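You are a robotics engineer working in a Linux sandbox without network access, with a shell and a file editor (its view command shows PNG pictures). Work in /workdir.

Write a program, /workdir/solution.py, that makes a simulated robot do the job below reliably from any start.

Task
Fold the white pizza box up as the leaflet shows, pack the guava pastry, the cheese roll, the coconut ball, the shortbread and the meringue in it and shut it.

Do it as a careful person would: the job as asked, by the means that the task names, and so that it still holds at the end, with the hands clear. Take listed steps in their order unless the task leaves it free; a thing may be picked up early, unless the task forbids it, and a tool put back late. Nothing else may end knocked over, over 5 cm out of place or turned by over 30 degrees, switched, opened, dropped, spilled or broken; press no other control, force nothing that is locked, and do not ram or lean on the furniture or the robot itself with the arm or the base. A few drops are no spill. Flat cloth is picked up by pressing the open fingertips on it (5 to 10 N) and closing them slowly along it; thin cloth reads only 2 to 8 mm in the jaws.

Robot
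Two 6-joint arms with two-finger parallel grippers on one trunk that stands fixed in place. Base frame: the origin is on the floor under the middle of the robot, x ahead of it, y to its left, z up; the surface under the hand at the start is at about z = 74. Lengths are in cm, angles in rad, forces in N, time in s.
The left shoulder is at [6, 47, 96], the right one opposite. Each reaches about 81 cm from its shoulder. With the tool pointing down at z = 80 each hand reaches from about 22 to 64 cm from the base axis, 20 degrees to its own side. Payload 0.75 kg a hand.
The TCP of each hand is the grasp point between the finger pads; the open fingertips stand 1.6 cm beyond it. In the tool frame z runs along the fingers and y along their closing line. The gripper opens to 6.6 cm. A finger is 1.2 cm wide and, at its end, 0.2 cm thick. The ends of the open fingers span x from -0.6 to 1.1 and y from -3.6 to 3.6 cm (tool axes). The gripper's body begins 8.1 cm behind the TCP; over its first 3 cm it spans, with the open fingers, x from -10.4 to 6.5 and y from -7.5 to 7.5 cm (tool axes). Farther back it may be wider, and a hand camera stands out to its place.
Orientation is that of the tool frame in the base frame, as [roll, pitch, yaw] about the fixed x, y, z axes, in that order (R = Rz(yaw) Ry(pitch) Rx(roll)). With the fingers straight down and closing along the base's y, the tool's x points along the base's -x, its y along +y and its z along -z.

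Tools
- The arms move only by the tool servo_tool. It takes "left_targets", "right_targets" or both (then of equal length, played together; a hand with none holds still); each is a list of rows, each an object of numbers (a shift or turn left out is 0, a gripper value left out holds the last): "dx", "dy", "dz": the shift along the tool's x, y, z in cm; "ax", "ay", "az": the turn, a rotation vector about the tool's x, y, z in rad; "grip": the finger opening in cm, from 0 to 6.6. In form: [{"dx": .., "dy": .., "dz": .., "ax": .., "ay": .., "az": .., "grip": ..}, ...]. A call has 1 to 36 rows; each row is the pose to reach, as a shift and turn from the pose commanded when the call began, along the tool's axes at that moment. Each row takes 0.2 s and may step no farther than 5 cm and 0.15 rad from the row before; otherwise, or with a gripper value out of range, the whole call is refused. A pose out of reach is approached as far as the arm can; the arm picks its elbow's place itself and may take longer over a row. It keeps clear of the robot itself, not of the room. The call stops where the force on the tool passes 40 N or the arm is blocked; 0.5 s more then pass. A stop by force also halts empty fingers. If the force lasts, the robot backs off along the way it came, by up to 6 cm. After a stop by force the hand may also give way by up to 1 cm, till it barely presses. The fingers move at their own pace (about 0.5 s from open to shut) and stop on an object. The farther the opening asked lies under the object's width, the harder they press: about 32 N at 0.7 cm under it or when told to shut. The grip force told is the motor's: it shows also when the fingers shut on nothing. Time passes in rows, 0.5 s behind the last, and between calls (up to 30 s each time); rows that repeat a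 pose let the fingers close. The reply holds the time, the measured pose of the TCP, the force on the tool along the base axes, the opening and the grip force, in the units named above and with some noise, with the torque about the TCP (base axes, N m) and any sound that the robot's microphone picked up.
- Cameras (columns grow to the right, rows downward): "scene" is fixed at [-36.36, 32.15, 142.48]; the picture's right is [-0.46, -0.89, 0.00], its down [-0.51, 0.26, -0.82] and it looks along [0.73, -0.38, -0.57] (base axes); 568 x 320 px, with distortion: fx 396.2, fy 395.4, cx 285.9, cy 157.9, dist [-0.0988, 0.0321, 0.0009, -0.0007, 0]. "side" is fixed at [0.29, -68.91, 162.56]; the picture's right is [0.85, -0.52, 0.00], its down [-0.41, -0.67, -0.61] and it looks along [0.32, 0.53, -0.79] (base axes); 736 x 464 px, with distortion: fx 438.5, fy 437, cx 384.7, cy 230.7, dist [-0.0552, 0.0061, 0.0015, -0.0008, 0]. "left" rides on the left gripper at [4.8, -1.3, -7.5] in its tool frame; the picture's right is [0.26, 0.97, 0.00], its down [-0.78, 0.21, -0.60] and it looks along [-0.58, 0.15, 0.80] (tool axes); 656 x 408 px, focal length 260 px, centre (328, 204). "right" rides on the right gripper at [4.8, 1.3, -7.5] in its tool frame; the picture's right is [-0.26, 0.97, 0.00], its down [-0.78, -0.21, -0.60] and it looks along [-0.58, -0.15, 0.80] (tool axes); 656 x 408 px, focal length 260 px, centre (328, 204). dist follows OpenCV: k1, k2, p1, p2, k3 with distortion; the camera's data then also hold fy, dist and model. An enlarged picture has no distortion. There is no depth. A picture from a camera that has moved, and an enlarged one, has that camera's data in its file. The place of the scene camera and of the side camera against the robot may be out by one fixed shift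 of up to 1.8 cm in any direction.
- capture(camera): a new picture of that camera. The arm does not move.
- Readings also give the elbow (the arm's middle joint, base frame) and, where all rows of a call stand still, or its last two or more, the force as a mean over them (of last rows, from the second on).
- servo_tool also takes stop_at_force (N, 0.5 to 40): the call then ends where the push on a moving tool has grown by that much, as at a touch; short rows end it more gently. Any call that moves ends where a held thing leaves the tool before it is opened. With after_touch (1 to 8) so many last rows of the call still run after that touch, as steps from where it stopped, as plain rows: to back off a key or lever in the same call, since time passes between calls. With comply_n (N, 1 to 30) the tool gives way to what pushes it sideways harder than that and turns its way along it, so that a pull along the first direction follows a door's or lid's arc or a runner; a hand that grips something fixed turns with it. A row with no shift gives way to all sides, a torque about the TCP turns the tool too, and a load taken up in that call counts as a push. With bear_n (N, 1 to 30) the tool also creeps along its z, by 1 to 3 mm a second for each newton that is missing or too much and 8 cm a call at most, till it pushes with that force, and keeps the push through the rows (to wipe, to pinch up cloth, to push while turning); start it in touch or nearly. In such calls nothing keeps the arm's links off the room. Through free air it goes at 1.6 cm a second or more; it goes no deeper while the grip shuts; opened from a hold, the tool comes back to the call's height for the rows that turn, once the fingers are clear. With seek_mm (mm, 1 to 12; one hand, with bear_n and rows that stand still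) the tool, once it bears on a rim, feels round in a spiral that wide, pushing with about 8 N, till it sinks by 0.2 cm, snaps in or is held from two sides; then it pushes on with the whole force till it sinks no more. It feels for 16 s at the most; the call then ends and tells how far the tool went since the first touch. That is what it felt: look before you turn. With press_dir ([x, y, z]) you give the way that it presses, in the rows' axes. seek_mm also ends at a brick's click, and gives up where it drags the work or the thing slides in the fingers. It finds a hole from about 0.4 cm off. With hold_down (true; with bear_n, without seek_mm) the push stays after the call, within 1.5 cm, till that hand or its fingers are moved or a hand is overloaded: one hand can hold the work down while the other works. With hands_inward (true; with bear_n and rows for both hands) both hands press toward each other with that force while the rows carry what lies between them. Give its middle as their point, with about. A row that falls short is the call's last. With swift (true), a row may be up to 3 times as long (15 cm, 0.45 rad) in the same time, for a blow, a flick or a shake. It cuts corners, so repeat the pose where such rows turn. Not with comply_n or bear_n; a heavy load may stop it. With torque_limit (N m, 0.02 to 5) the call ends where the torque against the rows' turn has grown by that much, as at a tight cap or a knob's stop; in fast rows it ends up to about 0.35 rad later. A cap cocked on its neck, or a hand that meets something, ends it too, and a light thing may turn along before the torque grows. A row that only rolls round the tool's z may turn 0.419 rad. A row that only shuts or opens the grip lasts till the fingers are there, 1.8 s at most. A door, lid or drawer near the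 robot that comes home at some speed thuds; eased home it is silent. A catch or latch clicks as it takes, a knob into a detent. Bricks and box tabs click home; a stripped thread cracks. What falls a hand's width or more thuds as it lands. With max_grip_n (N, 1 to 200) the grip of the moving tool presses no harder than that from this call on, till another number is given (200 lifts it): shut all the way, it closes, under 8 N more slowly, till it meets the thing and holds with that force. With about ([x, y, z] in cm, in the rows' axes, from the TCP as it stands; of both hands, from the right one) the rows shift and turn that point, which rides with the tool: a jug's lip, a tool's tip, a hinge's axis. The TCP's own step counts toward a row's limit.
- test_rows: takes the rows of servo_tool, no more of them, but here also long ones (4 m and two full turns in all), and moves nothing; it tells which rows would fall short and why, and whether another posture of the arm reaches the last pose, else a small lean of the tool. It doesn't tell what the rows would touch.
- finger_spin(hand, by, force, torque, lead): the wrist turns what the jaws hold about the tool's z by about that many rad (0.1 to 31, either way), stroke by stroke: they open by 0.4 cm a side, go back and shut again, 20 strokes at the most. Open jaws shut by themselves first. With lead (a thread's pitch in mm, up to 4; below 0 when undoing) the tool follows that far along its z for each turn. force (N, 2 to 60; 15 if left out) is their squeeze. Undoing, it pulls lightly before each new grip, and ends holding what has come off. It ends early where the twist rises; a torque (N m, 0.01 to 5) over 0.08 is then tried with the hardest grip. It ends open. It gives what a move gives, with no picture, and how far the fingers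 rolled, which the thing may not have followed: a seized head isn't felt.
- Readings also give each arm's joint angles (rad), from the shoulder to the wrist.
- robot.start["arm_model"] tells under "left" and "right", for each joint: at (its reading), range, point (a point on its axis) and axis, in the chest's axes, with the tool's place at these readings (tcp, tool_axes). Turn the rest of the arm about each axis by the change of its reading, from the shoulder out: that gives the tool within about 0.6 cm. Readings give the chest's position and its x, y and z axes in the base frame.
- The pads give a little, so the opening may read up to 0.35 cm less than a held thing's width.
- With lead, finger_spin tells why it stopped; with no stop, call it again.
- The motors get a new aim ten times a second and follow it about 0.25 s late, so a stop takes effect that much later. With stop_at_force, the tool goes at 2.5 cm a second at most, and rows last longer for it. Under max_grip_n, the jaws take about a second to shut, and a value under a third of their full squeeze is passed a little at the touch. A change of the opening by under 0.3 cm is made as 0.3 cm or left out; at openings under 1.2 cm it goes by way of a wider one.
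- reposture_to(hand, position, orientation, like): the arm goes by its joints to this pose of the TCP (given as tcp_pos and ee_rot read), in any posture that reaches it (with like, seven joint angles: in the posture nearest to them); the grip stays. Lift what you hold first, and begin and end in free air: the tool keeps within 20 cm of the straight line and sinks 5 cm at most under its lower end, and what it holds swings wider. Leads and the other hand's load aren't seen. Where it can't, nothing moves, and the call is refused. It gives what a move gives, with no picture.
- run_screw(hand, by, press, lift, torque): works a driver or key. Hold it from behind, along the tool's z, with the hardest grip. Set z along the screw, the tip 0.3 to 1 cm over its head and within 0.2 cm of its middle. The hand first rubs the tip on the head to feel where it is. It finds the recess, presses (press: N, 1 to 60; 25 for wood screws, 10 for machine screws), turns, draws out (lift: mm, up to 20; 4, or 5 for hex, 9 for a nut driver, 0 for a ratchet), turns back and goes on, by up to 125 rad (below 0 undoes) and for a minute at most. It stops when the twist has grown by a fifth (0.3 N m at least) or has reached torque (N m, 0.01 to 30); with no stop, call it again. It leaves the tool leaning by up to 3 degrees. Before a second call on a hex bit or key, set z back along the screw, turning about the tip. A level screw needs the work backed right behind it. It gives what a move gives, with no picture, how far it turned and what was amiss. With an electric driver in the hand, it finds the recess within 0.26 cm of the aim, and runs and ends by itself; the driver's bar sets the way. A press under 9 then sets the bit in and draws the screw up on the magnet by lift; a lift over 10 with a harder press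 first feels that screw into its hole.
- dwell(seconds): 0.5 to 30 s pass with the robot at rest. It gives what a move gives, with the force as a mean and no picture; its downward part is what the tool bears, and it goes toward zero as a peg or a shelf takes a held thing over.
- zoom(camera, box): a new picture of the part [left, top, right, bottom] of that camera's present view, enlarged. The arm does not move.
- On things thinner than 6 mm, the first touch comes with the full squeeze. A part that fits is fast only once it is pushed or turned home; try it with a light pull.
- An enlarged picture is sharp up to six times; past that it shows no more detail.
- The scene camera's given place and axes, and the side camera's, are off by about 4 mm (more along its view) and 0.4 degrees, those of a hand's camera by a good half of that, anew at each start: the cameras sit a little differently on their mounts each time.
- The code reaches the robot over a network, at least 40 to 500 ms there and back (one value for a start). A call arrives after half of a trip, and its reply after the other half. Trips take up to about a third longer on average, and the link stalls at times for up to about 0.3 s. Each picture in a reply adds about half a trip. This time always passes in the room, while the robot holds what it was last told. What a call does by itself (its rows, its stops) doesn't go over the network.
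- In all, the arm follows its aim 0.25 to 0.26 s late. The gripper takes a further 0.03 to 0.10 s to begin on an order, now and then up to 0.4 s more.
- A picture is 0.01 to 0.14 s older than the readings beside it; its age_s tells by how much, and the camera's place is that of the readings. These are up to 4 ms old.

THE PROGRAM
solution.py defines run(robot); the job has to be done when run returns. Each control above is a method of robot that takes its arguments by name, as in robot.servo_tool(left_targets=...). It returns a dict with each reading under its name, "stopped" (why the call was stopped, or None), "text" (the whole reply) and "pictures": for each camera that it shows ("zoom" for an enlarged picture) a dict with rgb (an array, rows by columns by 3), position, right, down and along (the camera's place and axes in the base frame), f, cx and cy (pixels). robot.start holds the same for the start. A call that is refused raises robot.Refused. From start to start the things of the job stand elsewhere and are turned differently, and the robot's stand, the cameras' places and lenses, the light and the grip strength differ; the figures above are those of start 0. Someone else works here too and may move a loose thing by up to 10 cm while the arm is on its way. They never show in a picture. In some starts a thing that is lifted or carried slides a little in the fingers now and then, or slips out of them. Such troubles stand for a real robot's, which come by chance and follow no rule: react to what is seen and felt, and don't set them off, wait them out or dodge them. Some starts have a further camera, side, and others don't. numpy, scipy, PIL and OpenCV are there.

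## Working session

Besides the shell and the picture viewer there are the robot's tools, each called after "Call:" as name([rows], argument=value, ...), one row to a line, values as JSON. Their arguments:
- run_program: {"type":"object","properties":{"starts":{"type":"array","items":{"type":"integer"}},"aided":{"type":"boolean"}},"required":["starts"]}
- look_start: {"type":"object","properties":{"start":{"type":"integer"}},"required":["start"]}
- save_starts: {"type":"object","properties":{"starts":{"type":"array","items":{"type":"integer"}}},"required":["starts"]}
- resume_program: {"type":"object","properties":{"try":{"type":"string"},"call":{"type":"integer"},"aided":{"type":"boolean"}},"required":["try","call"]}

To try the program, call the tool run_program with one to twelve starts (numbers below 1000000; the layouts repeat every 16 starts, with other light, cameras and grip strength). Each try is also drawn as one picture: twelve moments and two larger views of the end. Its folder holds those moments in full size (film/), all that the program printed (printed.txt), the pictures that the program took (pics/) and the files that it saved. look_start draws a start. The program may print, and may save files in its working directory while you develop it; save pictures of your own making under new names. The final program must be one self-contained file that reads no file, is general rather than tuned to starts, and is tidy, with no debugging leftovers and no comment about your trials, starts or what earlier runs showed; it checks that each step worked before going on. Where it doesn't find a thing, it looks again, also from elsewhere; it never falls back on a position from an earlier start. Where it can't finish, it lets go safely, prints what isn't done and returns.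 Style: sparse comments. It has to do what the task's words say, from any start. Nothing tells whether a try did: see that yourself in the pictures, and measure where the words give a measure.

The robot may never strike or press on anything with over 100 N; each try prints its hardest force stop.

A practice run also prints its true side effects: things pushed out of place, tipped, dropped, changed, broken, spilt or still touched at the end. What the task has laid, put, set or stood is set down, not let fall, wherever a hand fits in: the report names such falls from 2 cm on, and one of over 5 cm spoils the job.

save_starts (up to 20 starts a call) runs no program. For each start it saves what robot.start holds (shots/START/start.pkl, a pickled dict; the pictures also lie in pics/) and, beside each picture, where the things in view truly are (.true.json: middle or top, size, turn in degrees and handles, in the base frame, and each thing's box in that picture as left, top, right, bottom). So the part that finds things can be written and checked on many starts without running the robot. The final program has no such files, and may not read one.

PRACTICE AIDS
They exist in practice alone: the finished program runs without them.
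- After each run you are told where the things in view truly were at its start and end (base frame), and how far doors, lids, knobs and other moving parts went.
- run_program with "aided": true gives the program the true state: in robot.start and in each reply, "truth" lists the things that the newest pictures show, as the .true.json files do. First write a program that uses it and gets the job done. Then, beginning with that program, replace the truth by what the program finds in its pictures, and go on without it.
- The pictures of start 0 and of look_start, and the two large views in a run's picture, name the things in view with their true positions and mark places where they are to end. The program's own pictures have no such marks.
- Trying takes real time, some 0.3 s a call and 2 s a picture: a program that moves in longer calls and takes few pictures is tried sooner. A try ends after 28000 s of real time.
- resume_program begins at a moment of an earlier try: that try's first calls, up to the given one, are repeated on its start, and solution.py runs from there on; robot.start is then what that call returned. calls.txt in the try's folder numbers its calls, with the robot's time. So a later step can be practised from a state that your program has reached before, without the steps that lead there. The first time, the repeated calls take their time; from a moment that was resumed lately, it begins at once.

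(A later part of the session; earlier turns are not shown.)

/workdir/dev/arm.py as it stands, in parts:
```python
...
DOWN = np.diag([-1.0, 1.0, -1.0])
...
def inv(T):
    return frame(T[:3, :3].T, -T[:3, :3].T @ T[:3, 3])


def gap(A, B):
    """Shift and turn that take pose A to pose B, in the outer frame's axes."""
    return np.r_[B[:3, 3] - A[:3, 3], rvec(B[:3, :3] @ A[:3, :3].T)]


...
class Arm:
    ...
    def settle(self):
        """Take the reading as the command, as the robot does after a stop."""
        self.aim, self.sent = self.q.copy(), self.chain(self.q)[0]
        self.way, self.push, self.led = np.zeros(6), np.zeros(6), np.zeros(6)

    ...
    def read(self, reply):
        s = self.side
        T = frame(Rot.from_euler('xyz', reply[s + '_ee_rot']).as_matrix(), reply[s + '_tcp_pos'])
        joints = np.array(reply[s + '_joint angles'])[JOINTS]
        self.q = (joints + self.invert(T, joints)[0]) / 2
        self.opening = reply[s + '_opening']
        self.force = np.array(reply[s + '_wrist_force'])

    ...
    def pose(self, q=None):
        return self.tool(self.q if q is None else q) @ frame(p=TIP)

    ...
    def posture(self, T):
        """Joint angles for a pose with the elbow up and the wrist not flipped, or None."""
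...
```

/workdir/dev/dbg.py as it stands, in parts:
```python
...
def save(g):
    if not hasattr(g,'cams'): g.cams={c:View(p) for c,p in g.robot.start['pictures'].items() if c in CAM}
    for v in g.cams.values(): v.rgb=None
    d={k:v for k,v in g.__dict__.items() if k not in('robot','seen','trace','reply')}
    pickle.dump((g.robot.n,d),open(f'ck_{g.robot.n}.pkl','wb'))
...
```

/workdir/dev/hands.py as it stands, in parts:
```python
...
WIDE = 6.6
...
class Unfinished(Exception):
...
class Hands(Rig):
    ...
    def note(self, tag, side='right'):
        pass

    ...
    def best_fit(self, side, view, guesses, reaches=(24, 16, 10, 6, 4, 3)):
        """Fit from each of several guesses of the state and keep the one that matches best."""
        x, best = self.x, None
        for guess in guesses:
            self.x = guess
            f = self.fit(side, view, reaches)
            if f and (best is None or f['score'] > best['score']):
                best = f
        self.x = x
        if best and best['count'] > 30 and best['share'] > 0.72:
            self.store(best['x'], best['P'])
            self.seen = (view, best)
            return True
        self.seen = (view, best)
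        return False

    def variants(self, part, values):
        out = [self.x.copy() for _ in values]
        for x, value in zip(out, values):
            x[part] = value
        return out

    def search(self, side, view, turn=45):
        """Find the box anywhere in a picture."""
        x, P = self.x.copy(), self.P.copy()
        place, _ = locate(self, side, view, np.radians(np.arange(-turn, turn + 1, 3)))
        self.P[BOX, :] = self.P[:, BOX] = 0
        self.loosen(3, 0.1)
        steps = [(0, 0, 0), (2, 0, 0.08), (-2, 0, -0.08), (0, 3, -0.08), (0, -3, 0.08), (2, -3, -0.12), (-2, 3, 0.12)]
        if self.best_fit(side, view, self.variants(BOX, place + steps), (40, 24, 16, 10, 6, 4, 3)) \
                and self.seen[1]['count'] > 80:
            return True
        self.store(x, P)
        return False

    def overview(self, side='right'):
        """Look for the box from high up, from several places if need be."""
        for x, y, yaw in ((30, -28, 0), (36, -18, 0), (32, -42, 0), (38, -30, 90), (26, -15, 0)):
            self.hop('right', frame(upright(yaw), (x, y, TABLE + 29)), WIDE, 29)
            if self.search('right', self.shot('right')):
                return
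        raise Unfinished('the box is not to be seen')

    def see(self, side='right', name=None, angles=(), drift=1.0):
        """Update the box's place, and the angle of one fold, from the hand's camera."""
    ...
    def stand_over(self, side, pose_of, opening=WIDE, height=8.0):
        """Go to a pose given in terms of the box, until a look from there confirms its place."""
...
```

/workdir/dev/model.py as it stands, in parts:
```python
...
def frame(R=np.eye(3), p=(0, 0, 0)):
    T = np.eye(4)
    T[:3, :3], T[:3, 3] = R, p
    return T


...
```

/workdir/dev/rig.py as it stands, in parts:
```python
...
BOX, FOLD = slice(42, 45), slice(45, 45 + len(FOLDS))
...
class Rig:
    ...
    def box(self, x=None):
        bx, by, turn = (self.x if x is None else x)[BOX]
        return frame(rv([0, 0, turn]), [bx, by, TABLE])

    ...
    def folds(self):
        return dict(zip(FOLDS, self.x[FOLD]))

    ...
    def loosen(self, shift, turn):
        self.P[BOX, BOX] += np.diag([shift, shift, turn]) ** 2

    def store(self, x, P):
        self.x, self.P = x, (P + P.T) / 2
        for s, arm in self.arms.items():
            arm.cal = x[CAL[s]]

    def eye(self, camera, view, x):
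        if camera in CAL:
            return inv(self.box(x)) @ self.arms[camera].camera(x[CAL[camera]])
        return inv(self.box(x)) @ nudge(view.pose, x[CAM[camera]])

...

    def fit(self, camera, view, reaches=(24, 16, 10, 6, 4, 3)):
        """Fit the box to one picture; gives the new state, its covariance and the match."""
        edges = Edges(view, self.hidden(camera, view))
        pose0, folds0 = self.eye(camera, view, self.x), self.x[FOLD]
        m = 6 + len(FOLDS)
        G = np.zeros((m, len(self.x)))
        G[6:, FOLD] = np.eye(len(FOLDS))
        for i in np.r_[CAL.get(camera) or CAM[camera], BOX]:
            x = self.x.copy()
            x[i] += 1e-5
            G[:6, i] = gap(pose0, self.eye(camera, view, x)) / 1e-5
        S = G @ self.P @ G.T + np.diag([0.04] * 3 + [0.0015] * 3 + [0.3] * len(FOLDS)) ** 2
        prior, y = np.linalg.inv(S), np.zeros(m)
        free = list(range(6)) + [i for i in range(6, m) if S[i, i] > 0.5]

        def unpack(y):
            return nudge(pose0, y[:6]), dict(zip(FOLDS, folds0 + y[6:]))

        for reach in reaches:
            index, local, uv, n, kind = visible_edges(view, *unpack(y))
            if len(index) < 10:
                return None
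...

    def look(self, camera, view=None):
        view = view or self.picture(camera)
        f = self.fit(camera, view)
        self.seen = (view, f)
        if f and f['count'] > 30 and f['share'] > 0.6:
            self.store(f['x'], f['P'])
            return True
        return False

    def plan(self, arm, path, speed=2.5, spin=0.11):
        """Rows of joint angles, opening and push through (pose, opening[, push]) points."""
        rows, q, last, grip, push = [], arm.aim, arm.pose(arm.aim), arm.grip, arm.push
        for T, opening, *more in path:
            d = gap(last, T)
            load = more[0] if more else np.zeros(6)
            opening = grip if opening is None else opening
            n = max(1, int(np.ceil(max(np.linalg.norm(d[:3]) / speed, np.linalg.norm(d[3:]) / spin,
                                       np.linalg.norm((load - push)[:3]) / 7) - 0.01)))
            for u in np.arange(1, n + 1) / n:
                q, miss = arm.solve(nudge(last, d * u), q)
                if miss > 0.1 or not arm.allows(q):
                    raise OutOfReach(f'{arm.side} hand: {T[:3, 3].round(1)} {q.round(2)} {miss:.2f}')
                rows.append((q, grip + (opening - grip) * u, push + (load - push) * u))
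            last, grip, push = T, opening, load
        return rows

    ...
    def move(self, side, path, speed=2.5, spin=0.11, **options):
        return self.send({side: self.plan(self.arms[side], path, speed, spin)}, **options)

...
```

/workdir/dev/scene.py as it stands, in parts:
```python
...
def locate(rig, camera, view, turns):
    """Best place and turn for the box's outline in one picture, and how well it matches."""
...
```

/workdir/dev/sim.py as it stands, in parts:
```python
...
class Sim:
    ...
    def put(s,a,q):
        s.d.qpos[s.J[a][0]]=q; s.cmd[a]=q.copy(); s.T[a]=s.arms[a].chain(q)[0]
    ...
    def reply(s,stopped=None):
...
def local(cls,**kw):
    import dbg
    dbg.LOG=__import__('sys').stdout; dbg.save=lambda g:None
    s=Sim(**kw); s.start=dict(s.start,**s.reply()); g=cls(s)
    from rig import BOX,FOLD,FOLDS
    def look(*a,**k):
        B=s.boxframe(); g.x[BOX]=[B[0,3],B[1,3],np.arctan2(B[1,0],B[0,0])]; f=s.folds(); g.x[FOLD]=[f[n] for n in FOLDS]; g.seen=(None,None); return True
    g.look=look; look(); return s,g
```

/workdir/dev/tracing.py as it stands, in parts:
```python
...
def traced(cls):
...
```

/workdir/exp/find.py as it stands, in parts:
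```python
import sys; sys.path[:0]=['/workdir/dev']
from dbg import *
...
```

Call:
run_program(starts=[16,19,29,30], aided=true)

```text
start 16: the program ran to its end; ended at 39 s after 18 calls; force stops 0; side effects: none; picture: runs/028_start16/film.png
truly, at the start (base frame, cm): white pizza box middle [34.7, -21.6, 74.1], turned 157.0 degrees; guava pastry middle [41.7, 31.8, 75.4], turned 167.0 degrees; white pizza box inside top [34.6, -21.8, 74.3], turned 157.0 degrees; cheese roll middle [33.4, 33.5, 75.5], turned 167.0 degrees; coconut ball middle [39.1, 23.5, 75.8], turned 162.0 degrees; shortbread middle [30.2, 23.1, 75.3], turned 162.0 degrees; meringue middle [36.6, 15.2, 75.9], turned 164.0 degrees; white pizza box front wall middle [39.5, -10.5, 74.1], turned to -0.0 degrees (shut 90.0, open 0.0); baking sheet middle [35.1, 24.7, 74.4], turned 163.0 degrees; white pizza box wall top middle [40.6, -8.0, 74.1], turned to -0.0 degrees (shut 90.0, open 0.0); white pizza box inner wall middle [41.7, -5.6, 74.1], turned to 0.0 degrees (shut 90.0, open 0.0); white pizza box right front ear middle [27.1, -5.0, 74.1], turned to -0.0 degrees (shut 90.0, open 0.0); white pizza box right side middle [22.3, -16.2, 74.1], turned to 0.0 degrees (shut 90.0, open 0.0); white pizza box left front ear middle [52.0, -15.8, 74.1], turned to -0.0 degrees (shut 90.0, open 0.0); white pizza box left side middle [47.1, -27.0, 74.1], turned to 0.0 degrees (shut 90.0, open 0.0); white pizza box back wall middle [29.9, -32.7, 74.1], turned to -0.0 degrees (shut 90.0, open 0.0)
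truly, at the end (base frame, cm): white pizza box middle [34.7, -21.6, 74.1], turned 157.0 degrees; guava pastry middle [41.7, 31.8, 75.4], turned 167.0 degrees; white pizza box inside top [34.6, -21.8, 74.3], turned 157.0 degrees; cheese roll middle [33.4, 33.5, 75.5], turned 167.0 degrees; coconut ball middle [39.1, 23.5, 75.8], turned 162.0 degrees; shortbread middle [30.2, 23.1, 75.3], turned 162.0 degrees; meringue middle [36.6, 15.2, 75.9], turned 164.0 degrees; baking sheet middle [35.1, 24.7, 74.4], turned 163.0 degrees; white pizza box inner wall middle [41.7, -5.6, 74.1], turned to 0.0 degrees (shut 90.0, open 0.0); white pizza box back wall middle [29.9, -32.7, 74.1], turned to -0.0 degrees (shut 90.0, open 0.0); white pizza box left back ear middle [42.3, -38.0, 74.1], turned to 0.0 degrees (shut 90.0, open 0.0); white pizza box wall top middle [40.6, -8.0, 74.1], turned to -0.0 degrees (shut 90.0, open 0.0); white pizza box lid middle [25.3, -43.3, 74.1], turned to 0.0 degrees (shut 90.0, open 0.0); white pizza box right front ear middle [27.1, -5.0, 74.1], turned to -0.0 degrees (shut 90.0, open 0.0); white pizza box left lid wing middle [36.7, -48.6, 74.1], turned to 0.0 degrees (shut 90.0, open 0.0); white pizza box front wall middle [39.5, -10.5, 74.1], turned to -0.0 degrees (shut 90.0, open 0.0)
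truly, parts that move: white pizza box front wall turns from 90 (shut) to 0 (open) degrees: -0 at the start, -0 to -0 on the way, -0 at the end; white pizza box wall top turns from 90 (shut) to 0 (open) degrees: -0 at the start, -0 to -0 on the way, -0 at the end; white pizza box inner wall turns from 90 (shut) to 0 (open) degrees: 0 at the start, 0 to 0 on the way, 0 at the end; white pizza box right front ear turns from 90 (shut) to 0 (open) degrees: -0 at the start, -0 to -0 on the way, -0 at the end; white pizza box right side turns from 90 (shut) to 0 (open) degrees: 0 at the start, 0 to 0 on the way, 0 at the end; white pizza box left front ear turns from 90 (shut) to 0 (open) degrees: -0 at the start, -0 to -0 on the way, -0 at the end; white pizza box left side turns from 90 (shut) to 0 (open) degrees: 0 at the start, 0 to 0 on the way, 0 at the end; white pizza box back wall turns from 90 (shut) to 0 (open) degrees: -0 at the start, -0 to -0 on the way, -0 at the end

start 19: the program ran to its end; ended at 37 s after 18 calls; force stops 0; side effects: none; picture: runs/028_start19/film.png
truly, at the start (base frame, cm): white pizza box middle [34.3, -25.3, 74.1], turned -166.0 degrees; guava pastry middle [36.3, 13.4, 75.4], turned -40.0 degrees; white pizza box inside top [34.3, -25.4, 74.3], turned -166.0 degrees; cheese roll middle [42.9, 8.1, 75.5], turned -40.0 degrees; coconut ball middle [42.4, 19.6, 75.8], turned -45.0 degrees; shortbread middle [50.5, 15.9, 75.3], turned -45.0 degrees; meringue middle [48.5, 25.8, 75.9], turned -43.0 degrees; white pizza box front wall middle [31.4, -13.5, 74.1], turned to -0.0 degrees (shut 90.0, open 0.0); white pizza box wall top middle [30.7, -10.9, 74.1], turned to -0.0 degrees (shut 90.0, open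 0.0); white pizza box inner wall middle [30.1, -8.3, 74.1], turned to 0.0 degrees (shut 90.0, open 0.0); white pizza box left front ear middle [44.5, -10.1, 74.1], turned to -0.0 degrees (shut 90.0, open 0.0); white pizza box right front ear middle [18.2, -16.6, 74.1], turned to -0.0 degrees (shut 90.0, open 0.0); white pizza box left side middle [47.4, -22.0, 74.1], turned to 0.0 degrees (shut 90.0, open 0.0); white pizza box right side middle [21.1, -28.5, 74.1], turned to 0.0 degrees (shut 90.0, open 0.0); baking sheet middle [45.4, 16.7, 74.4], turned -44.0 degrees; white pizza box back wall middle [37.1, -37.0, 74.1], turned to -0.0 degrees (shut 90.0, open 0.0)
truly, at the end (base frame, cm): white pizza box middle [34.3, -25.3, 74.1], turned -166.0 degrees; guava pastry middle [36.3, 13.4, 75.4], turned -40.0 degrees; white pizza box inside top [34.3, -25.4, 74.3], turned -166.0 degrees; cheese roll middle [42.9, 8.1, 75.5], turned -40.0 degrees; coconut ball middle [42.4, 19.6, 75.8], turned -45.0 degrees; shortbread middle [50.5, 15.9, 75.3], turned -45.0 degrees; meringue middle [48.5, 25.8, 75.9], turned -43.0 degrees; baking sheet middle [45.4, 16.7, 74.4], turned -44.0 degrees; white pizza box back wall middle [37.1, -37.0, 74.1], turned to -0.0 degrees (shut 90.0, open 0.0); white pizza box right back ear middle [24.0, -40.2, 74.1], turned to 0.0 degrees (shut 90.0, open 0.0); white pizza box right side middle [21.1, -28.5, 74.1], turned to 0.0 degrees (shut 90.0, open 0.0); white pizza box left front ear middle [44.5, -10.1, 74.1], turned to -0.0 degrees (shut 90.0, open 0.0); white pizza box lid middle [39.9, -48.2, 74.1], turned to 0.0 degrees (shut 90.0, open 0.0); white pizza box inner wall middle [30.1, -8.3, 74.1], turned to 0.0 degrees (shut 90.0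, open 0.0); white pizza box right lid wing middle [27.8, -51.5, 74.1], turned to 0.0 degrees (shut 90.0, open 0.0); white pizza box left back ear middle [50.3, -33.7, 74.1], turned to 0.0 degrees (shut 90.0, open 0.0)
truly, parts that move: white pizza box front wall turns from 90 (shut) to 0 (open) degrees: -0 at the start, -0 to -0 on the way, -0 at the end; white pizza box wall top turns from 90 (shut) to 0 (open) degrees: -0 at the start, -0 to -0 on the way, -0 at the end; white pizza box inner wall turns from 90 (shut) to 0 (open) degrees: 0 at the start, 0 to 0 on the way, 0 at the end; white pizza box left front ear turns from 90 (shut) to 0 (open) degrees: -0 at the start, -0 to -0 on the way, -0 at the end; white pizza box right front ear turns from 90 (shut) to 0 (open) degrees: -0 at the start, -0 to -0 on the way, -0 at the end; white pizza box left side turns from 90 (shut) to 0 (open) degrees: 0 at the start, 0 to 0 on the way, 0 at the end; white pizza box right side turns from 90 (shut) to 0 (open) degrees: 0 at the start, 0 to 0 on the way, 0 at the end; white pizza box back wall turns from 90 (shut) to 0 (open) degrees: -0 at the start, -0 to -0 on the way, -0 at the end

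start 29: the program ran to its end; ended at 33 s after 18 calls; force stops 0; side effects: none; picture: runs/028_start29/film.png
truly, at the start (base frame, cm): white pizza box middle [28.2, -24.5, 74.1], turned -172.0 degrees; guava pastry middle [46.9, 13.3, 75.4], turned 109.0 degrees; white pizza box inside top [28.3, -24.7, 74.3], turned -172.0 degrees; cheese roll middle [43.9, 21.2, 75.5], turned 109.0 degrees; coconut ball middle [38.5, 11.0, 75.8], turned 104.0 degrees; shortbread middle [33.4, 18.4, 75.3], turned 104.0 degrees; meringue middle [30.1, 8.8, 75.9], turned 106.0 degrees; baking sheet middle [37.4, 15.1, 74.4], turned 105.0 degrees; white pizza box front wall middle [26.5, -12.6, 74.1], turned to -0.0 degrees (shut 90.0, open 0.0); white pizza box wall top middle [26.1, -9.9, 74.1], turned to -0.0 degrees (shut 90.0, open 0.0); white pizza box left front ear middle [39.9, -10.4, 74.1], turned to -0.0 degrees (shut 90.0, open 0.0); white pizza box inner wall middle [25.7, -7.2, 74.1], turned to 0.0 degrees (shut 90.0, open 0.0); white pizza box left side middle [41.7, -22.5, 74.1], turned to 0.0 degrees (shut 90.0, open 0.0); white pizza box right side middle [14.8, -26.5, 74.1], turned to 0.0 degrees (shut 90.0, open 0.0); white pizza box back wall middle [30.0, -36.5, 74.1], turned to -0.0 degrees (shut 90.0, open 0.0); white pizza box left back ear middle [43.4, -34.4, 74.1], turned to 0.0 degrees (shut 90.0, open 0.0)
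truly, at the end (base frame, cm): white pizza box middle [28.2, -24.5, 74.1], turned -172.0 degrees; guava pastry middle [46.9, 13.3, 75.4], turned 109.0 degrees; white pizza box inside top [28.3, -24.7, 74.3], turned -172.0 degrees; cheese roll middle [43.9, 21.2, 75.5], turned 109.0 degrees; coconut ball middle [38.5, 11.0, 75.8], turned 104.0 degrees; shortbread middle [33.4, 18.4, 75.3], turned 104.0 degrees; meringue middle [30.1, 8.8, 75.9], turned 106.0 degrees; baking sheet middle [37.4, 15.1, 74.4], turned 105.0 degrees; white pizza box back wall middle [30.0, -36.5, 74.1], turned to -0.0 degrees (shut 90.0, open 0.0); white pizza box left back ear middle [43.4, -34.4, 74.1], turned to 0.0 degrees (shut 90.0, open 0.0); white pizza box lid middle [31.7, -47.9, 74.1], turned to 0.0 degrees (shut 90.0, open 0.0); white pizza box left front ear middle [39.9, -10.4, 74.1], turned to -0.0 degrees (shut 90.0, open 0.0); white pizza box right back ear middle [16.6, -38.4, 74.1], turned to 0.0 degrees (shut 90.0, open 0.0); white pizza box left side middle [41.7, -22.5, 74.1], turned to 0.0 degrees (shut 90.0, open 0.0); white pizza box left lid wing middle [44.2, -46.4, 74.1], turned to 0.0 degrees (shut 90.0, open 0.0); white pizza box inner wall middle [25.7, -7.2, 74.1], turned to 0.0 degrees (shut 90.0, open 0.0)
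truly, parts that move: white pizza box front wall turns from 90 (shut) to 0 (open) degrees: -0 at the start, -0 to -0 on the way, -0 at the end; white pizza box wall top turns from 90 (shut) to 0 (open) degrees: -0 at the start, -0 to -0 on the way, -0 at the end; white pizza box left front ear turns from 90 (shut) to 0 (open) degrees: -0 at the start, -0 to -0 on the way, -0 at the end; white pizza box inner wall turns from 90 (shut) to 0 (open) degrees: 0 at the start, 0 to 0 on the way, 0 at the end; white pizza box left side turns from 90 (shut) to 0 (open) degrees: 0 at the start, 0 to 0 on the way, 0 at the end; white pizza box right side turns from 90 (shut) to 0 (open) degrees: 0 at the start, 0 to 0 on the way, 0 at the end; white pizza box back wall turns from 90 (shut) to 0 (open) degrees: -0 at the start, -0 to -0 on the way, -0 at the end; white pizza box left back ear turns from 90 (shut) to 0 (open) degrees: 0 at the start, 0 to 0 on the way, 0 at the end

start 30: the program ran to its end; ended at 33 s after 18 calls; force stops 0; side effects: none; picture: runs/028_start30/film.png
truly, at the start (base frame, cm): white pizza box middle [37.0, -30.1, 74.1], turned -169.0 degrees; guava pastry middle [57.9, -4.5, 75.4], turned 72.0 degrees; white pizza box inside top [37.1, -30.2, 74.3], turned -169.0 degrees; cheese roll middle [60.2, 3.6, 75.5], turned 72.0 degrees; coconut ball middle [49.8, -1.2, 75.8], turned 67.0 degrees; shortbread middle [50.1, 7.7, 75.3], turned 67.0 degrees; meringue middle [41.7, 2.0, 75.9], turned 69.0 degrees; baking sheet middle [51.4, 2.7, 74.4], turned 68.0 degrees; white pizza box inner wall middle [33.7, -12.9, 74.1], turned to 0.0 degrees (shut 90.0, open 0.0); white pizza box wall top middle [34.2, -15.5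, 74.1], turned to -0.0 degrees (shut 90.0, open 0.0); white pizza box front wall middle [34.7, -18.2, 74.1], turned to -0.0 degrees (shut 90.0, open 0.0); white pizza box left front ear middle [48.0, -15.4, 74.1], turned to -0.0 degrees (shut 90.0, open 0.0); white pizza box right front ear middle [21.4, -20.6, 74.1], turned to -0.0 degrees (shut 90.0, open 0.0); white pizza box right side middle [23.7, -32.7, 74.1], turned to 0.0 degrees (shut 90.0, open 0.0); white pizza box left side middle [50.3, -27.5, 74.1], turned to 0.0 degrees (shut 90.0, open 0.0); white pizza box back wall middle [39.3, -41.9, 74.1], turned to -0.0 degrees (shut 90.0, open 0.0)
truly, at the end (base frame, cm): white pizza box middle [37.0, -30.1, 74.1], turned -169.0 degrees; guava pastry middle [57.9, -4.5, 75.4], turned 72.0 degrees; white pizza box inside top [37.1, -30.2, 74.3], turned -169.0 degrees; cheese roll middle [60.2, 3.6, 75.5], turned 72.0 degrees; coconut ball middle [49.8, -1.2, 75.8], turned 67.0 degrees; shortbread middle [50.1, 7.7, 75.3], turned 67.0 degrees; meringue middle [41.7, 2.0, 75.9], turned 69.0 degrees; baking sheet middle [51.4, 2.7, 74.4], turned 68.0 degrees; white pizza box right side middle [23.7, -32.7, 74.1], turned to 0.0 degrees (shut 90.0, open 0.0); white pizza box right back ear middle [26.0, -44.5, 74.1], turned to 0.0 degrees (shut 90.0, open 0.0); white pizza box back wall middle [39.3, -41.9, 74.1], turned to -0.0 degrees (shut 90.0, open 0.0); white pizza box front wall middle [34.7, -18.2, 74.1], turned to -0.0 degrees (shut 90.0, open 0.0); white pizza box right front ear middle [21.4, -20.6, 74.1], turned to -0.0 degrees (shut 90.0, open 0.0); white pizza box inner wall middle [33.7, -12.9, 74.1], turned to 0.0 degrees (shut 90.0, open 0.0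); white pizza box wall top middle [34.2, -15.5, 74.1], turned to -0.0 degrees (shut 90.0, open 0.0); white pizza box left side middle [50.3, -27.5, 74.1], turned to 0.0 degrees (shut 90.0, open 0.0)
truly, parts that move: white pizza box inner wall turns from 90 (shut) to 0 (open) degrees: 0 at the start, 0 to 0 on the way, 0 at the end; white pizza box wall top turns from 90 (shut) to 0 (open) degrees: -0 at the start, -0 to -0 on the way, -0 at the end; white pizza box front wall turns from 90 (shut) to 0 (open) degrees: -0 at the start, -0 to -0 on the way, -0 at the end; white pizza box left front ear turns from 90 (shut) to 0 (open) degrees: -0 at the start, -0 to -0 on the way, -0 at the end; white pizza box right front ear turns from 90 (shut) to 0 (open) degrees: -0 at the start, -0 to -0 on the way, -0 at the end; white pizza box right side turns from 90 (shut) to 0 (open) degrees: 0 at the start, 0 to 0 on the way, 0 at the end; white pizza box left side turns from 90 (shut) to 0 (open) degrees: 0 at the start, 0 to 0 on the way, 0 at the end; white pizza box back wall turns from 90 (shut) to 0 (open) degrees: -0 at the start, -0 to -0 on the way, -0 at the end
```

```bash
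cd /workdir; for d in runs/028*; do echo $d; grep -v '^survey\|^left' $d/log.txt | cut -c1-150; done; python - <<'E'
import pickle,glob,numpy as np,cv2
from PIL import Image
ims=[]
for d in sorted(glob.glob('runs/028*')):
    room,edge,x=pickle.load(open(d+'/map.pkl','rb'))
    im=np.clip(room*40,0,255).astype(np.uint8)[::-1,::-1]; ims.append(im)
Image.fromarray(np.vstack([np.hstack(ims[:2]),np.hstack(ims[2:])])).save('v.png')
E
```

```text
runs/028_start16
begin 07:45:51
   ok r #2 n245 s0.97 u1 at(34.1 -21.7 -25.5) off(-0.6 -0.1 -2.5) 
   ok r #4 n225 s0.96 u2 at(34.1 -21.7 -23.7) off(-0.6 -0.1 -0.7) 
   ok r #6 n269 s0.99 u2 at(34.1 -21.7 -23.8) off(-0.6 -0.1 -0.8) 
   ok r #8 n155 s0.95 u0 at(34.0 -21.8 -23.8) off(-0.7 -0.2 -0.8) 
   ok r #10 n346 s0.97 u1 at(34.0 -21.8 -23.8) off(-0.7 -0.2 -0.8) 
   ok r #12 n176 s0.95 u1 at(34.0 -21.8 -23.9) off(-0.7 -0.2 -0.9) 
edge 15.0
   NO l #15 n3 s0.00 u0 at(34.0 -21.9 -23.9) off(-0.7 -0.3 -0.9) 
   ok l #15 n90 s0.93 u6 at(30.9 -22.1 -30.3) off(-3.8 -0.5 -7.3) 
   ok l #18 n220 s0.96 u3 at(32.3 -22.3 -27.6) off(-2.4 -0.7 -4.6) 
end 07:46:42 51 cpu 4
runs/028_start19
begin 07:45:52
   ok r #2 n280 s0.97 u2 at(34.0 -26.2 11.9) off(-0.3 -0.9 -2.1) 
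   ok r #4 n212 s0.99 u2 at(34.0 -25.9 13.0) off(-0.3 -0.6 -1.0) 
   ok r #6 n246 s1.00 u1 at(34.0 -25.8 13.0) off(-0.3 -0.5 -1.0) 
   ok r #8 n92 s0.82 u1 at(34.0 -25.8 13.2) off(-0.3 -0.5 -0.8) 
   ok r #10 n385 s0.98 u2 at(34.2 -25.9 13.0) off(-0.1 -0.6 -1.0) 
   ok r #12 n86 s0.92 u0 at(34.1 -25.8 13.0) off(-0.2 -0.5 -1.0) 
edge 15.5
   ok l #15 n120 s0.94 u3 at(34.0 -25.7 13.3) off(-0.3 -0.4 -0.7) 
   ok l #18 n365 s0.99 u1 at(34.0 -25.6 13.5) off(-0.3 -0.3 -0.5) 
end 07:46:41 50 cpu 3
runs/028_start29
begin 07:45:50
   ok r #2 n243 s0.98 u1 at(28.1 -24.1 11.7) off(-0.1 0.4 3.7) 
   ok r #4 n173 s1.00 u1 at(28.2 -24.1 9.1) off(-0.0 0.4 1.1) 
   ok r #6 n223 s1.00 u1 at(28.3 -24.0 9.1) off(0.1 0.5 1.1) 
   ok r #8 n102 s0.92 u0 at(28.3 -24.0 9.1) off(0.1 0.5 1.1) 
   ok r #10 n315 s0.99 u0 at(28.3 -24.0 9.2) off(0.1 0.5 1.2) 
   ok r #12 n90 s1.00 u0 at(28.2 -24.0 9.2) off(0.0 0.5 1.2) 
edge 15.0
   ok l #15 n93 s0.97 u1 at(28.4 -24.2 8.7) off(0.2 0.3 0.7) 
   ok l #18 n293 s0.99 u1 at(28.4 -24.2 8.7) off(0.2 0.3 0.7) 
end 07:46:38 48 cpu 3
runs/028_start30
begin 07:45:48
   ok r #2 n304 s0.98 u1 at(37.7 -30.2 9.6) off(0.7 -0.1 -1.4) 
   ok r #4 n230 s0.99 u2 at(37.9 -30.1 11.4) off(0.9 -0.0 0.4) 
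   ok r #6 n246 s1.00 u1 at(38.0 -30.0 11.3) off(1.0 0.1 0.3) 
   ok r #8 n112 s0.83 u0 at(38.1 -30.0 11.2) off(1.1 0.1 0.2) 
   ok r #10 n375 s0.94 u1 at(38.2 -30.1 11.0) off(1.2 0.0 0.0) 
   ok r #12 n121 s0.95 u1 at(38.1 -30.0 11.1) off(1.1 0.1 0.1) 
edge 22.0
   ok l #15 n68 s0.87 u1 at(38.1 -30.0 11.2) off(1.1 0.1 0.2) 
   ok l #18 n417 s1.00 u1 at(38.1 -30.0 11.1) off(1.1 0.1 0.1) 
end 07:46:34 46 cpu 3
```

View /workdir/v.png

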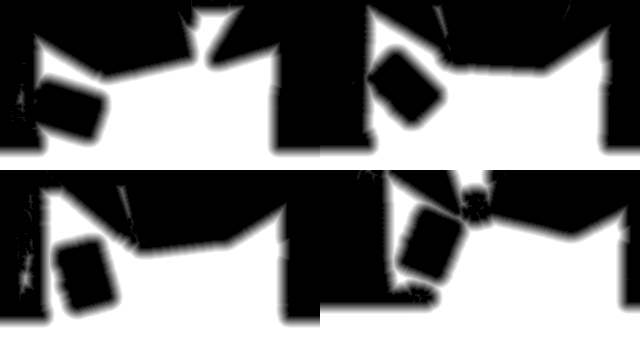

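```bash
cd /workdir; python - <<'E'
p='/workdir/dev/rig.py'; s=open(p).read()
s=s.replace("def fit(self, camera, view, reaches=(24, 16, 10, 6, 4, 3)):","def fit(self, camera, view, guess, reaches):")
s=s.replace("        prior, y = np.linalg.inv(S), np.zeros(m)\n","        prior = np.linalg.inv(S)\n        y = np.r_[gap(pose0, self.eye(camera, view, guess)), guess[FOLD] - folds0]\n")
a=s.index("    def look("); b=s.index("    def plan(")
s=s[:a]+s[b:]
open(p,'w').write(s)
p='/workdir/dev/hands.py'; s=open(p).read()
a=s.index("        x, best = self.x, None"); b=s.index("    def variants(")
s=s[:a]+'''        fits = [f for f in (self.fit(side, view, guess, reaches) for guess in guesses) if f]
        best = max(fits, key=lambda f: f['score'], default=None)
        self.seen = (view, best)
        if best and best['count'] > 30 and best['share'] > 0.72 and best['surprise'] < 30:
            self.store(best['x'], best['P'])
            return True
        return False

'''+s[b:]
a=s.index("        x, P = self.x.copy(), self.P.copy()\n        place"); b=s.index("    def overview(")
s=s[:a]+'''        x, P = self.x.copy(), self.P.copy()
        place, _ = locate(self, side, view, np.radians(np.arange(-turn, turn + 1, 3)))
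        steps = [(0, 0, 0), (2, 0, 0.08), (-2, 0, -0.08), (0, 3, -0.08), (0, -3, 0.08), (2, -3, -0.12), (-2, 3, 0.12)]
        if moved:
            self.x[BOX] = place
            self.P[BOX, :] = self.P[:, BOX] = 0
            self.loosen(3, 0.1)
        if self.best_fit(side, view, self.variants(BOX, place + steps), (40, 24, 16, 10, 6, 4, 3)) \\
                and self.seen[1]['count'] > 80:
            return True
        self.store(x, P)
        return False

'''+s[b:]
s=s.replace("def search(self, side, view, turn=45):","def search(self, side, view, turn=45, moved=True):")
open(p,'w').write(s)
p='/workdir/dev/sim.py'; s=open(p).read()
s=s.replace("    g.look=look; look(); return s,g","    g.look=g.see=look; look(); g.room=np.full((170,320),50.); g.table_edge=15.; g.robot=s; return s,g")
open(p,'w').write(s)
E
cat > dev/fold.py <<'E'
from hands import *

# name: (middle of the stroke on the crease, way out, lengths of the panels that rise together)
FLAPS = {'side+': ((11.15, 0), (1, 0), [4.8]), 'side-': ((-11.15, 0), (-1, 0), [4.8]),
         'wing+': ((10.65, -25), (1, 0), [4.05]), 'wing-': ((-10.65, -25), (-1, 0), [4.05]),
         'flap': ((0, -32.78), (0, -1), [4.12]), 'inner': ((0, 14.45), (0, 1), [0.69, 4.58]),
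         'front': ((0, 9.65), (0, 1), [4.8])}
FLARE = 0.094
ELASTIC, SET = 16.5, 0.6


def turn2(degrees):
    c, s = np.cos(np.radians(degrees)), np.sin(np.radians(degrees))
    return np.array([[c, -s], [s, c]])


def outer_face(lengths, angle):
    """Points along a flap's lower face, from its crease, when it is raised by angle in all."""
    root, out = np.zeros(2), []
    for k, length in enumerate(lengths):
        R = turn2(angle * (k + 1) / len(lengths))
        out.append(root + np.c_[np.linspace(0, length, 50), np.full(50, -THICK / 2)] @ R.T)
        root = root + R[:, 0] * length
    return np.vstack(out)


def span(lengths, angle, depth, tilt):
    """Opening at which the outer finger meets a flap while the inner tip stands behind its crease."""
    a, b = ((outer_face(lengths, angle) + [depth + 0.2, -THICK / 2]) @ turn2(tilt)).T
    return (a - FLARE * b)[b >= min(0, b.max())].max() - 0.2


def bearing(lengths, angle, depth):
    """Slope of the line from the inner tip to the flap's edge."""
    x, z = outer_face(lengths, angle)[-1] + [depth, -THICK / 2]
    return np.degrees(np.arctan2(z, x))


class Stance:
    """Hand poses astride a crease, with the inner fingertip on the panel behind it."""

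    def __init__(self, box, point, way, yaw=None):
        self.box, self.point, self.way = box, np.array([*point, THICK]), np.array([*way, 0.0])
        self.yaw = (0 if way[1] else np.pi / 2) if yaw is None else yaw

    def __call__(self, depth, tilt, opening, lift=0.0, down=0.0, inward=0.0, share=0.0, grip=None):
        R = rv(np.cross(self.way, UP) * np.radians(tilt))
        half = R @ self.way * (opening / 2 + 0.2)
        T = frame(R @ rv(UP * self.yaw) @ DOWN, self.point - (depth + 0.2) * self.way + lift * UP + half)
        force = self.box[:3, :3] @ (-down * UP - inward * self.way)
        return (self.box @ T, opening if grip is None else grip,
                np.r_[force, np.cross(self.box[:3, :3] @ half * (share - 1), force)])


class Folder(Hands):
    def angle(self, name):
        return self.folds[name] + (self.folds['top'] if name == 'inner' else 0)

    def stance(self, name):
        return Stance(self.box(), *FLAPS[name][:2])

    def slid(self, way, by):
        self.x[BOX][:2] += (self.box()[:3, :3] @ way)[:2] * by

    def stroke(self, name, goal):
        """Raise a flap once between the fingers; gives the angle at which it should come to rest."""
        S, arm, lengths = self.stance(name), self.arms['right'], FLAPS[name][2]
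        rest = self.angle(name)
        if rest < 5:
            d, tilt = WIDE - span(lengths, rest, 0, 0) + 0.6, -2.6
            path = [S(d - 1.5, -5, WIDE, lift=1.2), S(d - 1.5, -5, WIDE, lift=0.35),
                    S(d - 1.5, -5, WIDE, lift=0.3, down=2, share=2),
                    S(d - 0.1, -5, WIDE, lift=0.3, down=2, inward=2, share=2), S(d, tilt, WIDE, down=20, inward=3, share=1)]
            w = WIDE - 0.2
        else:
            d, tilt = min(4.3, WIDE - 0.5 - span(lengths, rest, 0, 0)), -1
            path = [S(d, tilt, WIDE, lift=1.2), S(d, tilt, WIDE, lift=0.1), S(d, tilt, WIDE, down=20, inward=3)]
            w = WIDE - 0.6
        top, drag = rest, 0.0
        ok = self.move('right', path, 1.5)
        self.note('press')
        if ok and rest < 33:
            ok = self.move('right', [S(d, tilt, w, down=20, inward=3, grip=w - 1.2)], max_grip_n=13)
            w = arm.opening
            self.note('close')
            for tilts, force in (((2, 6, 10, 15, 20), 13), ((24, 30, 36, 42), 8)):
                if not ok or self.reply['right_grip_force'] < 4:
                    break
                ok = self.move('right', [S(d + t / 40, t, w - (t - tilt) / (100 if force > 8 else 40), down=23, inward=6, grip=w - 1.3) for t in tilts],
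                               0.5, 0.1, max_grip_n=force)
                w, tilt = arm.opening, tilts[-1]
                top, drag = rest + 1.3 * tilt, tilt / 40
                self.note('tilt')
            ok = ok and rest > 12 and self.reply['right_grip_force'] > 4
        if ok:
            first, top = top, min(goal, 108 + 13 * d)
            angles = np.linspace(first, top, int((top - first) / 7) + 2)
            tilts = np.clip((angles - 55) * 0.8, tilt, 45)
            self.move('right', [S(d + drag, t, min(w + 0.3, span(lengths, a, d, t)), down=24, inward=6) for a, t in zip(angles, tilts)],
                      1, 0.12, max_grip_n=200)
            tilt = tilts[-1]
            self.note(f'sweep {d:.1f} {top:.0f}')
        settled = max(rest, SET * (top - ELASTIC * len(lengths)))
        d += drag
        wide = min(WIDE, max(arm.opening, span(lengths, settled, d - drag, tilt / 2)) + 0.4)
        self.move('right', [S(d, tilt / 2, wide, down=14), S(d, 0, WIDE, down=14), S(d - drag, 0, WIDE, down=16), S(d - drag, 0, WIDE, lift=0.5),
                            S(d - drag, 0, WIDE, lift=7)], 2.5, 0.12)
        self.note('up')
        return settled

    def crease(self, name, enough, goal=165):
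        for _ in range(9):
            before = self.angle(name)
            if before >= enough:
                return
            T = self.stance(name)(1.8, 0, WIDE, lift=7)[0]
            if np.linalg.norm(gap(T, self.arms['right'].pose())[:2]) > 3.5:
                self.stand_over('right', lambda: self.stance(name)(1.8, 0, WIDE, lift=7)[0])
            settled = self.stroke(name, goal)
            self.see('right', name, [settled, (settled + before) / 2, before])
        raise Unfinished(f'the {name} does not stay up')
E
cat > exp/t1.py <<'E'
import sys; sys.path[:0]=['/workdir/dev']
import dbg,sim,time
from tracing import *
from fold import *
name=sys.argv[1]
s,g=sim.local(traced(Folder),box=(40.5,-29,0),rest=eval(sys.argv[3]) if len(sys.argv)>3 else {})
s.put('right',g.arms['right'].posture(g.stance(name)(1.8,0,6.6,lift=7)[0])); g.arms['right'].read(s.reply()); g.arms['right'].settle()
g.crease(name,float(sys.argv[2]),float(sys.argv[4]) if len(sys.argv)>4 else 165); print(s.touch)
E
python exp/t1.py side+ 74 2>&1 | cut -c1-200
```

```text
press     #1 t3 r (9.2 -0.0 0.3) (15.8 -0.0 0.0) e(0.4 -0.0 0.0) F(25 7 22) w6.63/1 box(40.4 -29.0 0.1 0.0 0.0) 
close     #2 t4 r (9.1 -0.1 0.3) (15.5 -0.1 0.1) e(0.3 -0.1 0.0) F(23 7 14) w6.48/13 box(40.1 -29.1 0.1 0.0 0.0) 
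tilt      #3 t5 r (8.7 -0.2 0.3) (13.7 -0.2 2.2) e(0.0 -0.2 -0.2) F(20 5 16) w5.32/6 box(38.7 -29.2 0.2 0.0 0.0) side+=25
tilt      #4 t8 r (7.9 -0.2 0.4) (11.4 -0.3 3.6) e(0.2 -0.3 -0.0) F(14 2 28) w4.69/8 box(37.3 -29.2 -0.2 0.0 0.0) side+=45
up        #5 t11 r (8.9 -0.0 7.4) (15.5 0.0 7.4) e(0.1 0.0 0.1) F(-5 -1 -5) w6.60/0 box(37.6 -29.1 -0.4 0.0 0.0) side+=17
press     #6 t13 r (9.4 0.0 0.3) (16.0 -0.0 0.1) e(-0.2 -0.0 -0.0) F(6 1 27) w6.60/0 box(37.6 -29.1 -0.4 0.0 0.0) side+=17
close     #7 t14 r (10.1 0.0 0.3) (15.1 0.0 0.2) e(0.1 0.0 0.0) F(17 5 16) w4.99/9 box(37.2 -29.1 -0.1 0.0 0.0) side+=19
tilt      #8 t16 r (9.4 -0.1 0.4) (13.4 -0.1 1.8) e(0.1 -0.1 -0.1) F(20 5 17) w4.22/13 box(35.8 -29.2 -0.5 0.0 0.0) side+=42
tilt      #9 t18 r (8.7 -0.2 0.4) (11.8 -0.2 3.2) e(0.4 -0.2 0.2) F(15 3 29) w4.19/8 box(35.2 -29.2 -0.8 0.0 0.0) side+=65
sweep 1.6 129 #10 t20 r (9.3 -0.1 1.5) (11.6 -0.1 3.7) e(0.0 0.0 0.0) F(-4 -2 4) w3.15/16 box(35.4 -29.2 -0.8 0.0 0.0) side+=67 force limit
up        #11 t22 r (8.3 -0.2 0.3) (14.9 -0.1 0.2) e(0.0 0.0 0.0) F(5 2 0) w6.60/0 box(34.8 -29.2 -0.4 0.0 0.0) side+=30 force limit
press     #12 t24 r (8.9 -0.0 0.3) (15.5 -0.0 0.1) e(-0.2 -0.0 -0.0) F(6 1 28) w6.60/0 box(34.8 -29.2 -0.4 0.0 0.0) side+=30
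close     #13 t25 r (9.0 0.0 0.3) (14.0 0.0 0.1) e(-0.6 0.0 -0.0) F(9 3 22) w4.95/7 box(34.9 -29.2 -0.4 0.0 0.0) side+=49
tilt      #14 t27 r (9.0 0.0 0.3) (12.4 0.0 1.6) e(-0.1 0.0 -0.2) F(19 6 16) w3.64/0 box(34.8 -29.2 -0.4 0.0 0.0) side+=86
up        #15 t29 r (9.1 0.0 7.4) (15.7 0.0 7.4) e(0.0 0.0 0.1) F(-4 -1 -6) w6.60/0 box(34.3 -29.2 -0.4 0.0 0.0) side+=41
press     #16 t32 r (8.3 -0.1 0.3) (14.9 -0.0 0.1) e(-0.2 -0.0 -0.0) F(5 0 29) w6.60/0 box(34.3 -29.2 -0.4 0.0 0.0) side+=42
sweep 2.7 143 #17 t35 r (8.6 -0.0 0.5) (9.9 -0.0 1.9) e(0.2 -0.0 0.2) F(11 2 32) w1.85/12 box(34.3 -29.2 -0.4 0.0 0.0) side+=130
up        #18 t39 r (8.5 0.0 7.4) (15.1 -0.0 7.4) e(0.0 -0.0 0.1) F(-3 -1 -6) w6.60/0 box(34.0 -29.3 -0.3 0.0 0.0) side+=69
press     #19 t41 r (6.6 -0.0 0.3) (13.2 -0.0 0.1) e(-0.2 -0.0 -0.0) F(5 0 29) w6.60/0 box(34.0 -29.3 -0.3 0.0 0.0) side+=69
sweep 4.3 164 #20 t45 r (8.2 0.0 1.8) (9.4 0.0 3.1) e(0.0 0.0 0.0) F(2 -1 4) w1.78/5 box(33.8 -29.3 -0.2 0.0 0.0) side+=123 force limit
up        #21 t48 r (6.5 -0.1 6.8) (13.1 -0.1 6.7) e(-0.4 -0.1 -0.6) F(-3 -1 -6) w6.60/0 box(33.3 -29.4 0.1 0.0 0.0) side+=72
press     #22 t50 r (6.2 -0.1 0.3) (12.9 -0.0 0.0) e(-0.6 -0.0 -0.1) F(4 -1 39) w6.63/1 box(33.3 -29.4 0.1 0.0 0.0) side+=72
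sweep 4.3 164 #23 t51 r (6.1 -0.1 0.3) (12.3 -0.0 1.5) e(0.0 0.0 0.0) F(-6 -3 -0) w6.30/0 box(32.7 -29.5 0.6 0.0 0.0) side+=74 force limit
up        #24 t55 r (7.1 -0.2 7.4) (13.7 -0.2 7.4) e(0.3 -0.2 0.1) F(-3 -2 -6) w6.60/0 box(31.2 -29.9 1.7 0.0 0.0) side+=72
press     #25 t57 r (6.7 -0.0 0.3) (13.3 -0.0 0.1) e(-0.1 -0.0 -0.0) F(5 1 29) w6.60/0 box(31.2 -29.9 1.7 0.0 0.0) side+=72
sweep 4.3 164 #26 t61 r (8.2 0.0 1.7) (9.4 0.0 3.0) e(0.0 0.0 0.0) F(1 -1 4) w1.77/5 box(31.0 -29.9 1.8 0.0 0.0) side+=125 force limit
up        #27 t64 r (6.5 -0.1 6.9) (13.1 -0.1 6.7) e(-0.4 -0.1 -0.5) F(-3 -1 -6) w6.60/0 box(30.5 -30.0 2.1 0.0 0.0) side+=72
press     #28 t66 r (6.3 -0.1 0.3) (12.9 -0.0 0.0) e(-0.5 -0.1 -0.1) F(4 -1 39) w6.62/1 box(30.5 -30.0 2.1 0.0 0.0) side+=72
sweep 4.3 164 #29 t67 r (6.2 -0.1 0.3) (12.4 -0.0 1.5) e(0.0 0.0 0.0) F(-6 -3 -0) w6.31/0 box(30.1 -30.1 2.4 0.0 0.0) side+=76 force limit
up        #30 t71 r (7.1 -0.2 7.4) (13.7 -0.2 7.4) e(0.3 -0.2 0.1) F(-3 -2 -6) w6.60/0 box(28.4 -30.5 3.5 0.0 0.0) side+=72
press     #31 t73 r (6.7 -0.0 0.3) (13.3 -0.0 0.1) e(-0.1 -0.0 -0.0) F(5 0 30) w6.60/0 box(28.4 -30.5 3.5 0.0 0.0) side+=72
sweep 4.3 164 #32 t77 r (7.9 -0.0 1.4) (9.4 -0.0 2.9) e(0.0 0.0 0.0) F(1 -1 4) w2.18/5 box(28.3 -30.5 3.6 0.0 0.0) side+=126 force limit
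up        #33 t80 r (6.5 -0.0 6.9) (13.1 -0.0 6.8) e(-0.3 -0.0 -0.4) F(-3 -1 -7) w6.60/0 box(27.9 -30.6 3.8 0.0 0.0) side+=72
Traceback (most recent call last):
  File "/workdir/exp/t1.py", line 8, in <module>
    g.crease(name,float(sys.argv[2]),float(sys.argv[4]) if len(sys.argv)>4 else 165); print(s.touch)
    ~~~~~~~~^^^^^^^^^^^^^^^^^^^^^^^^^^^^^^^^^^^^^^^^^^^^^^^^^^^^^^^^^^^^^^^^^^^^^^^^
  File "/workdir/dev/fold.py", line 121, in crease
    raise Unfinished(f'the {name} does not stay up')
hands.Unfinished: the side+ does not stay up
```

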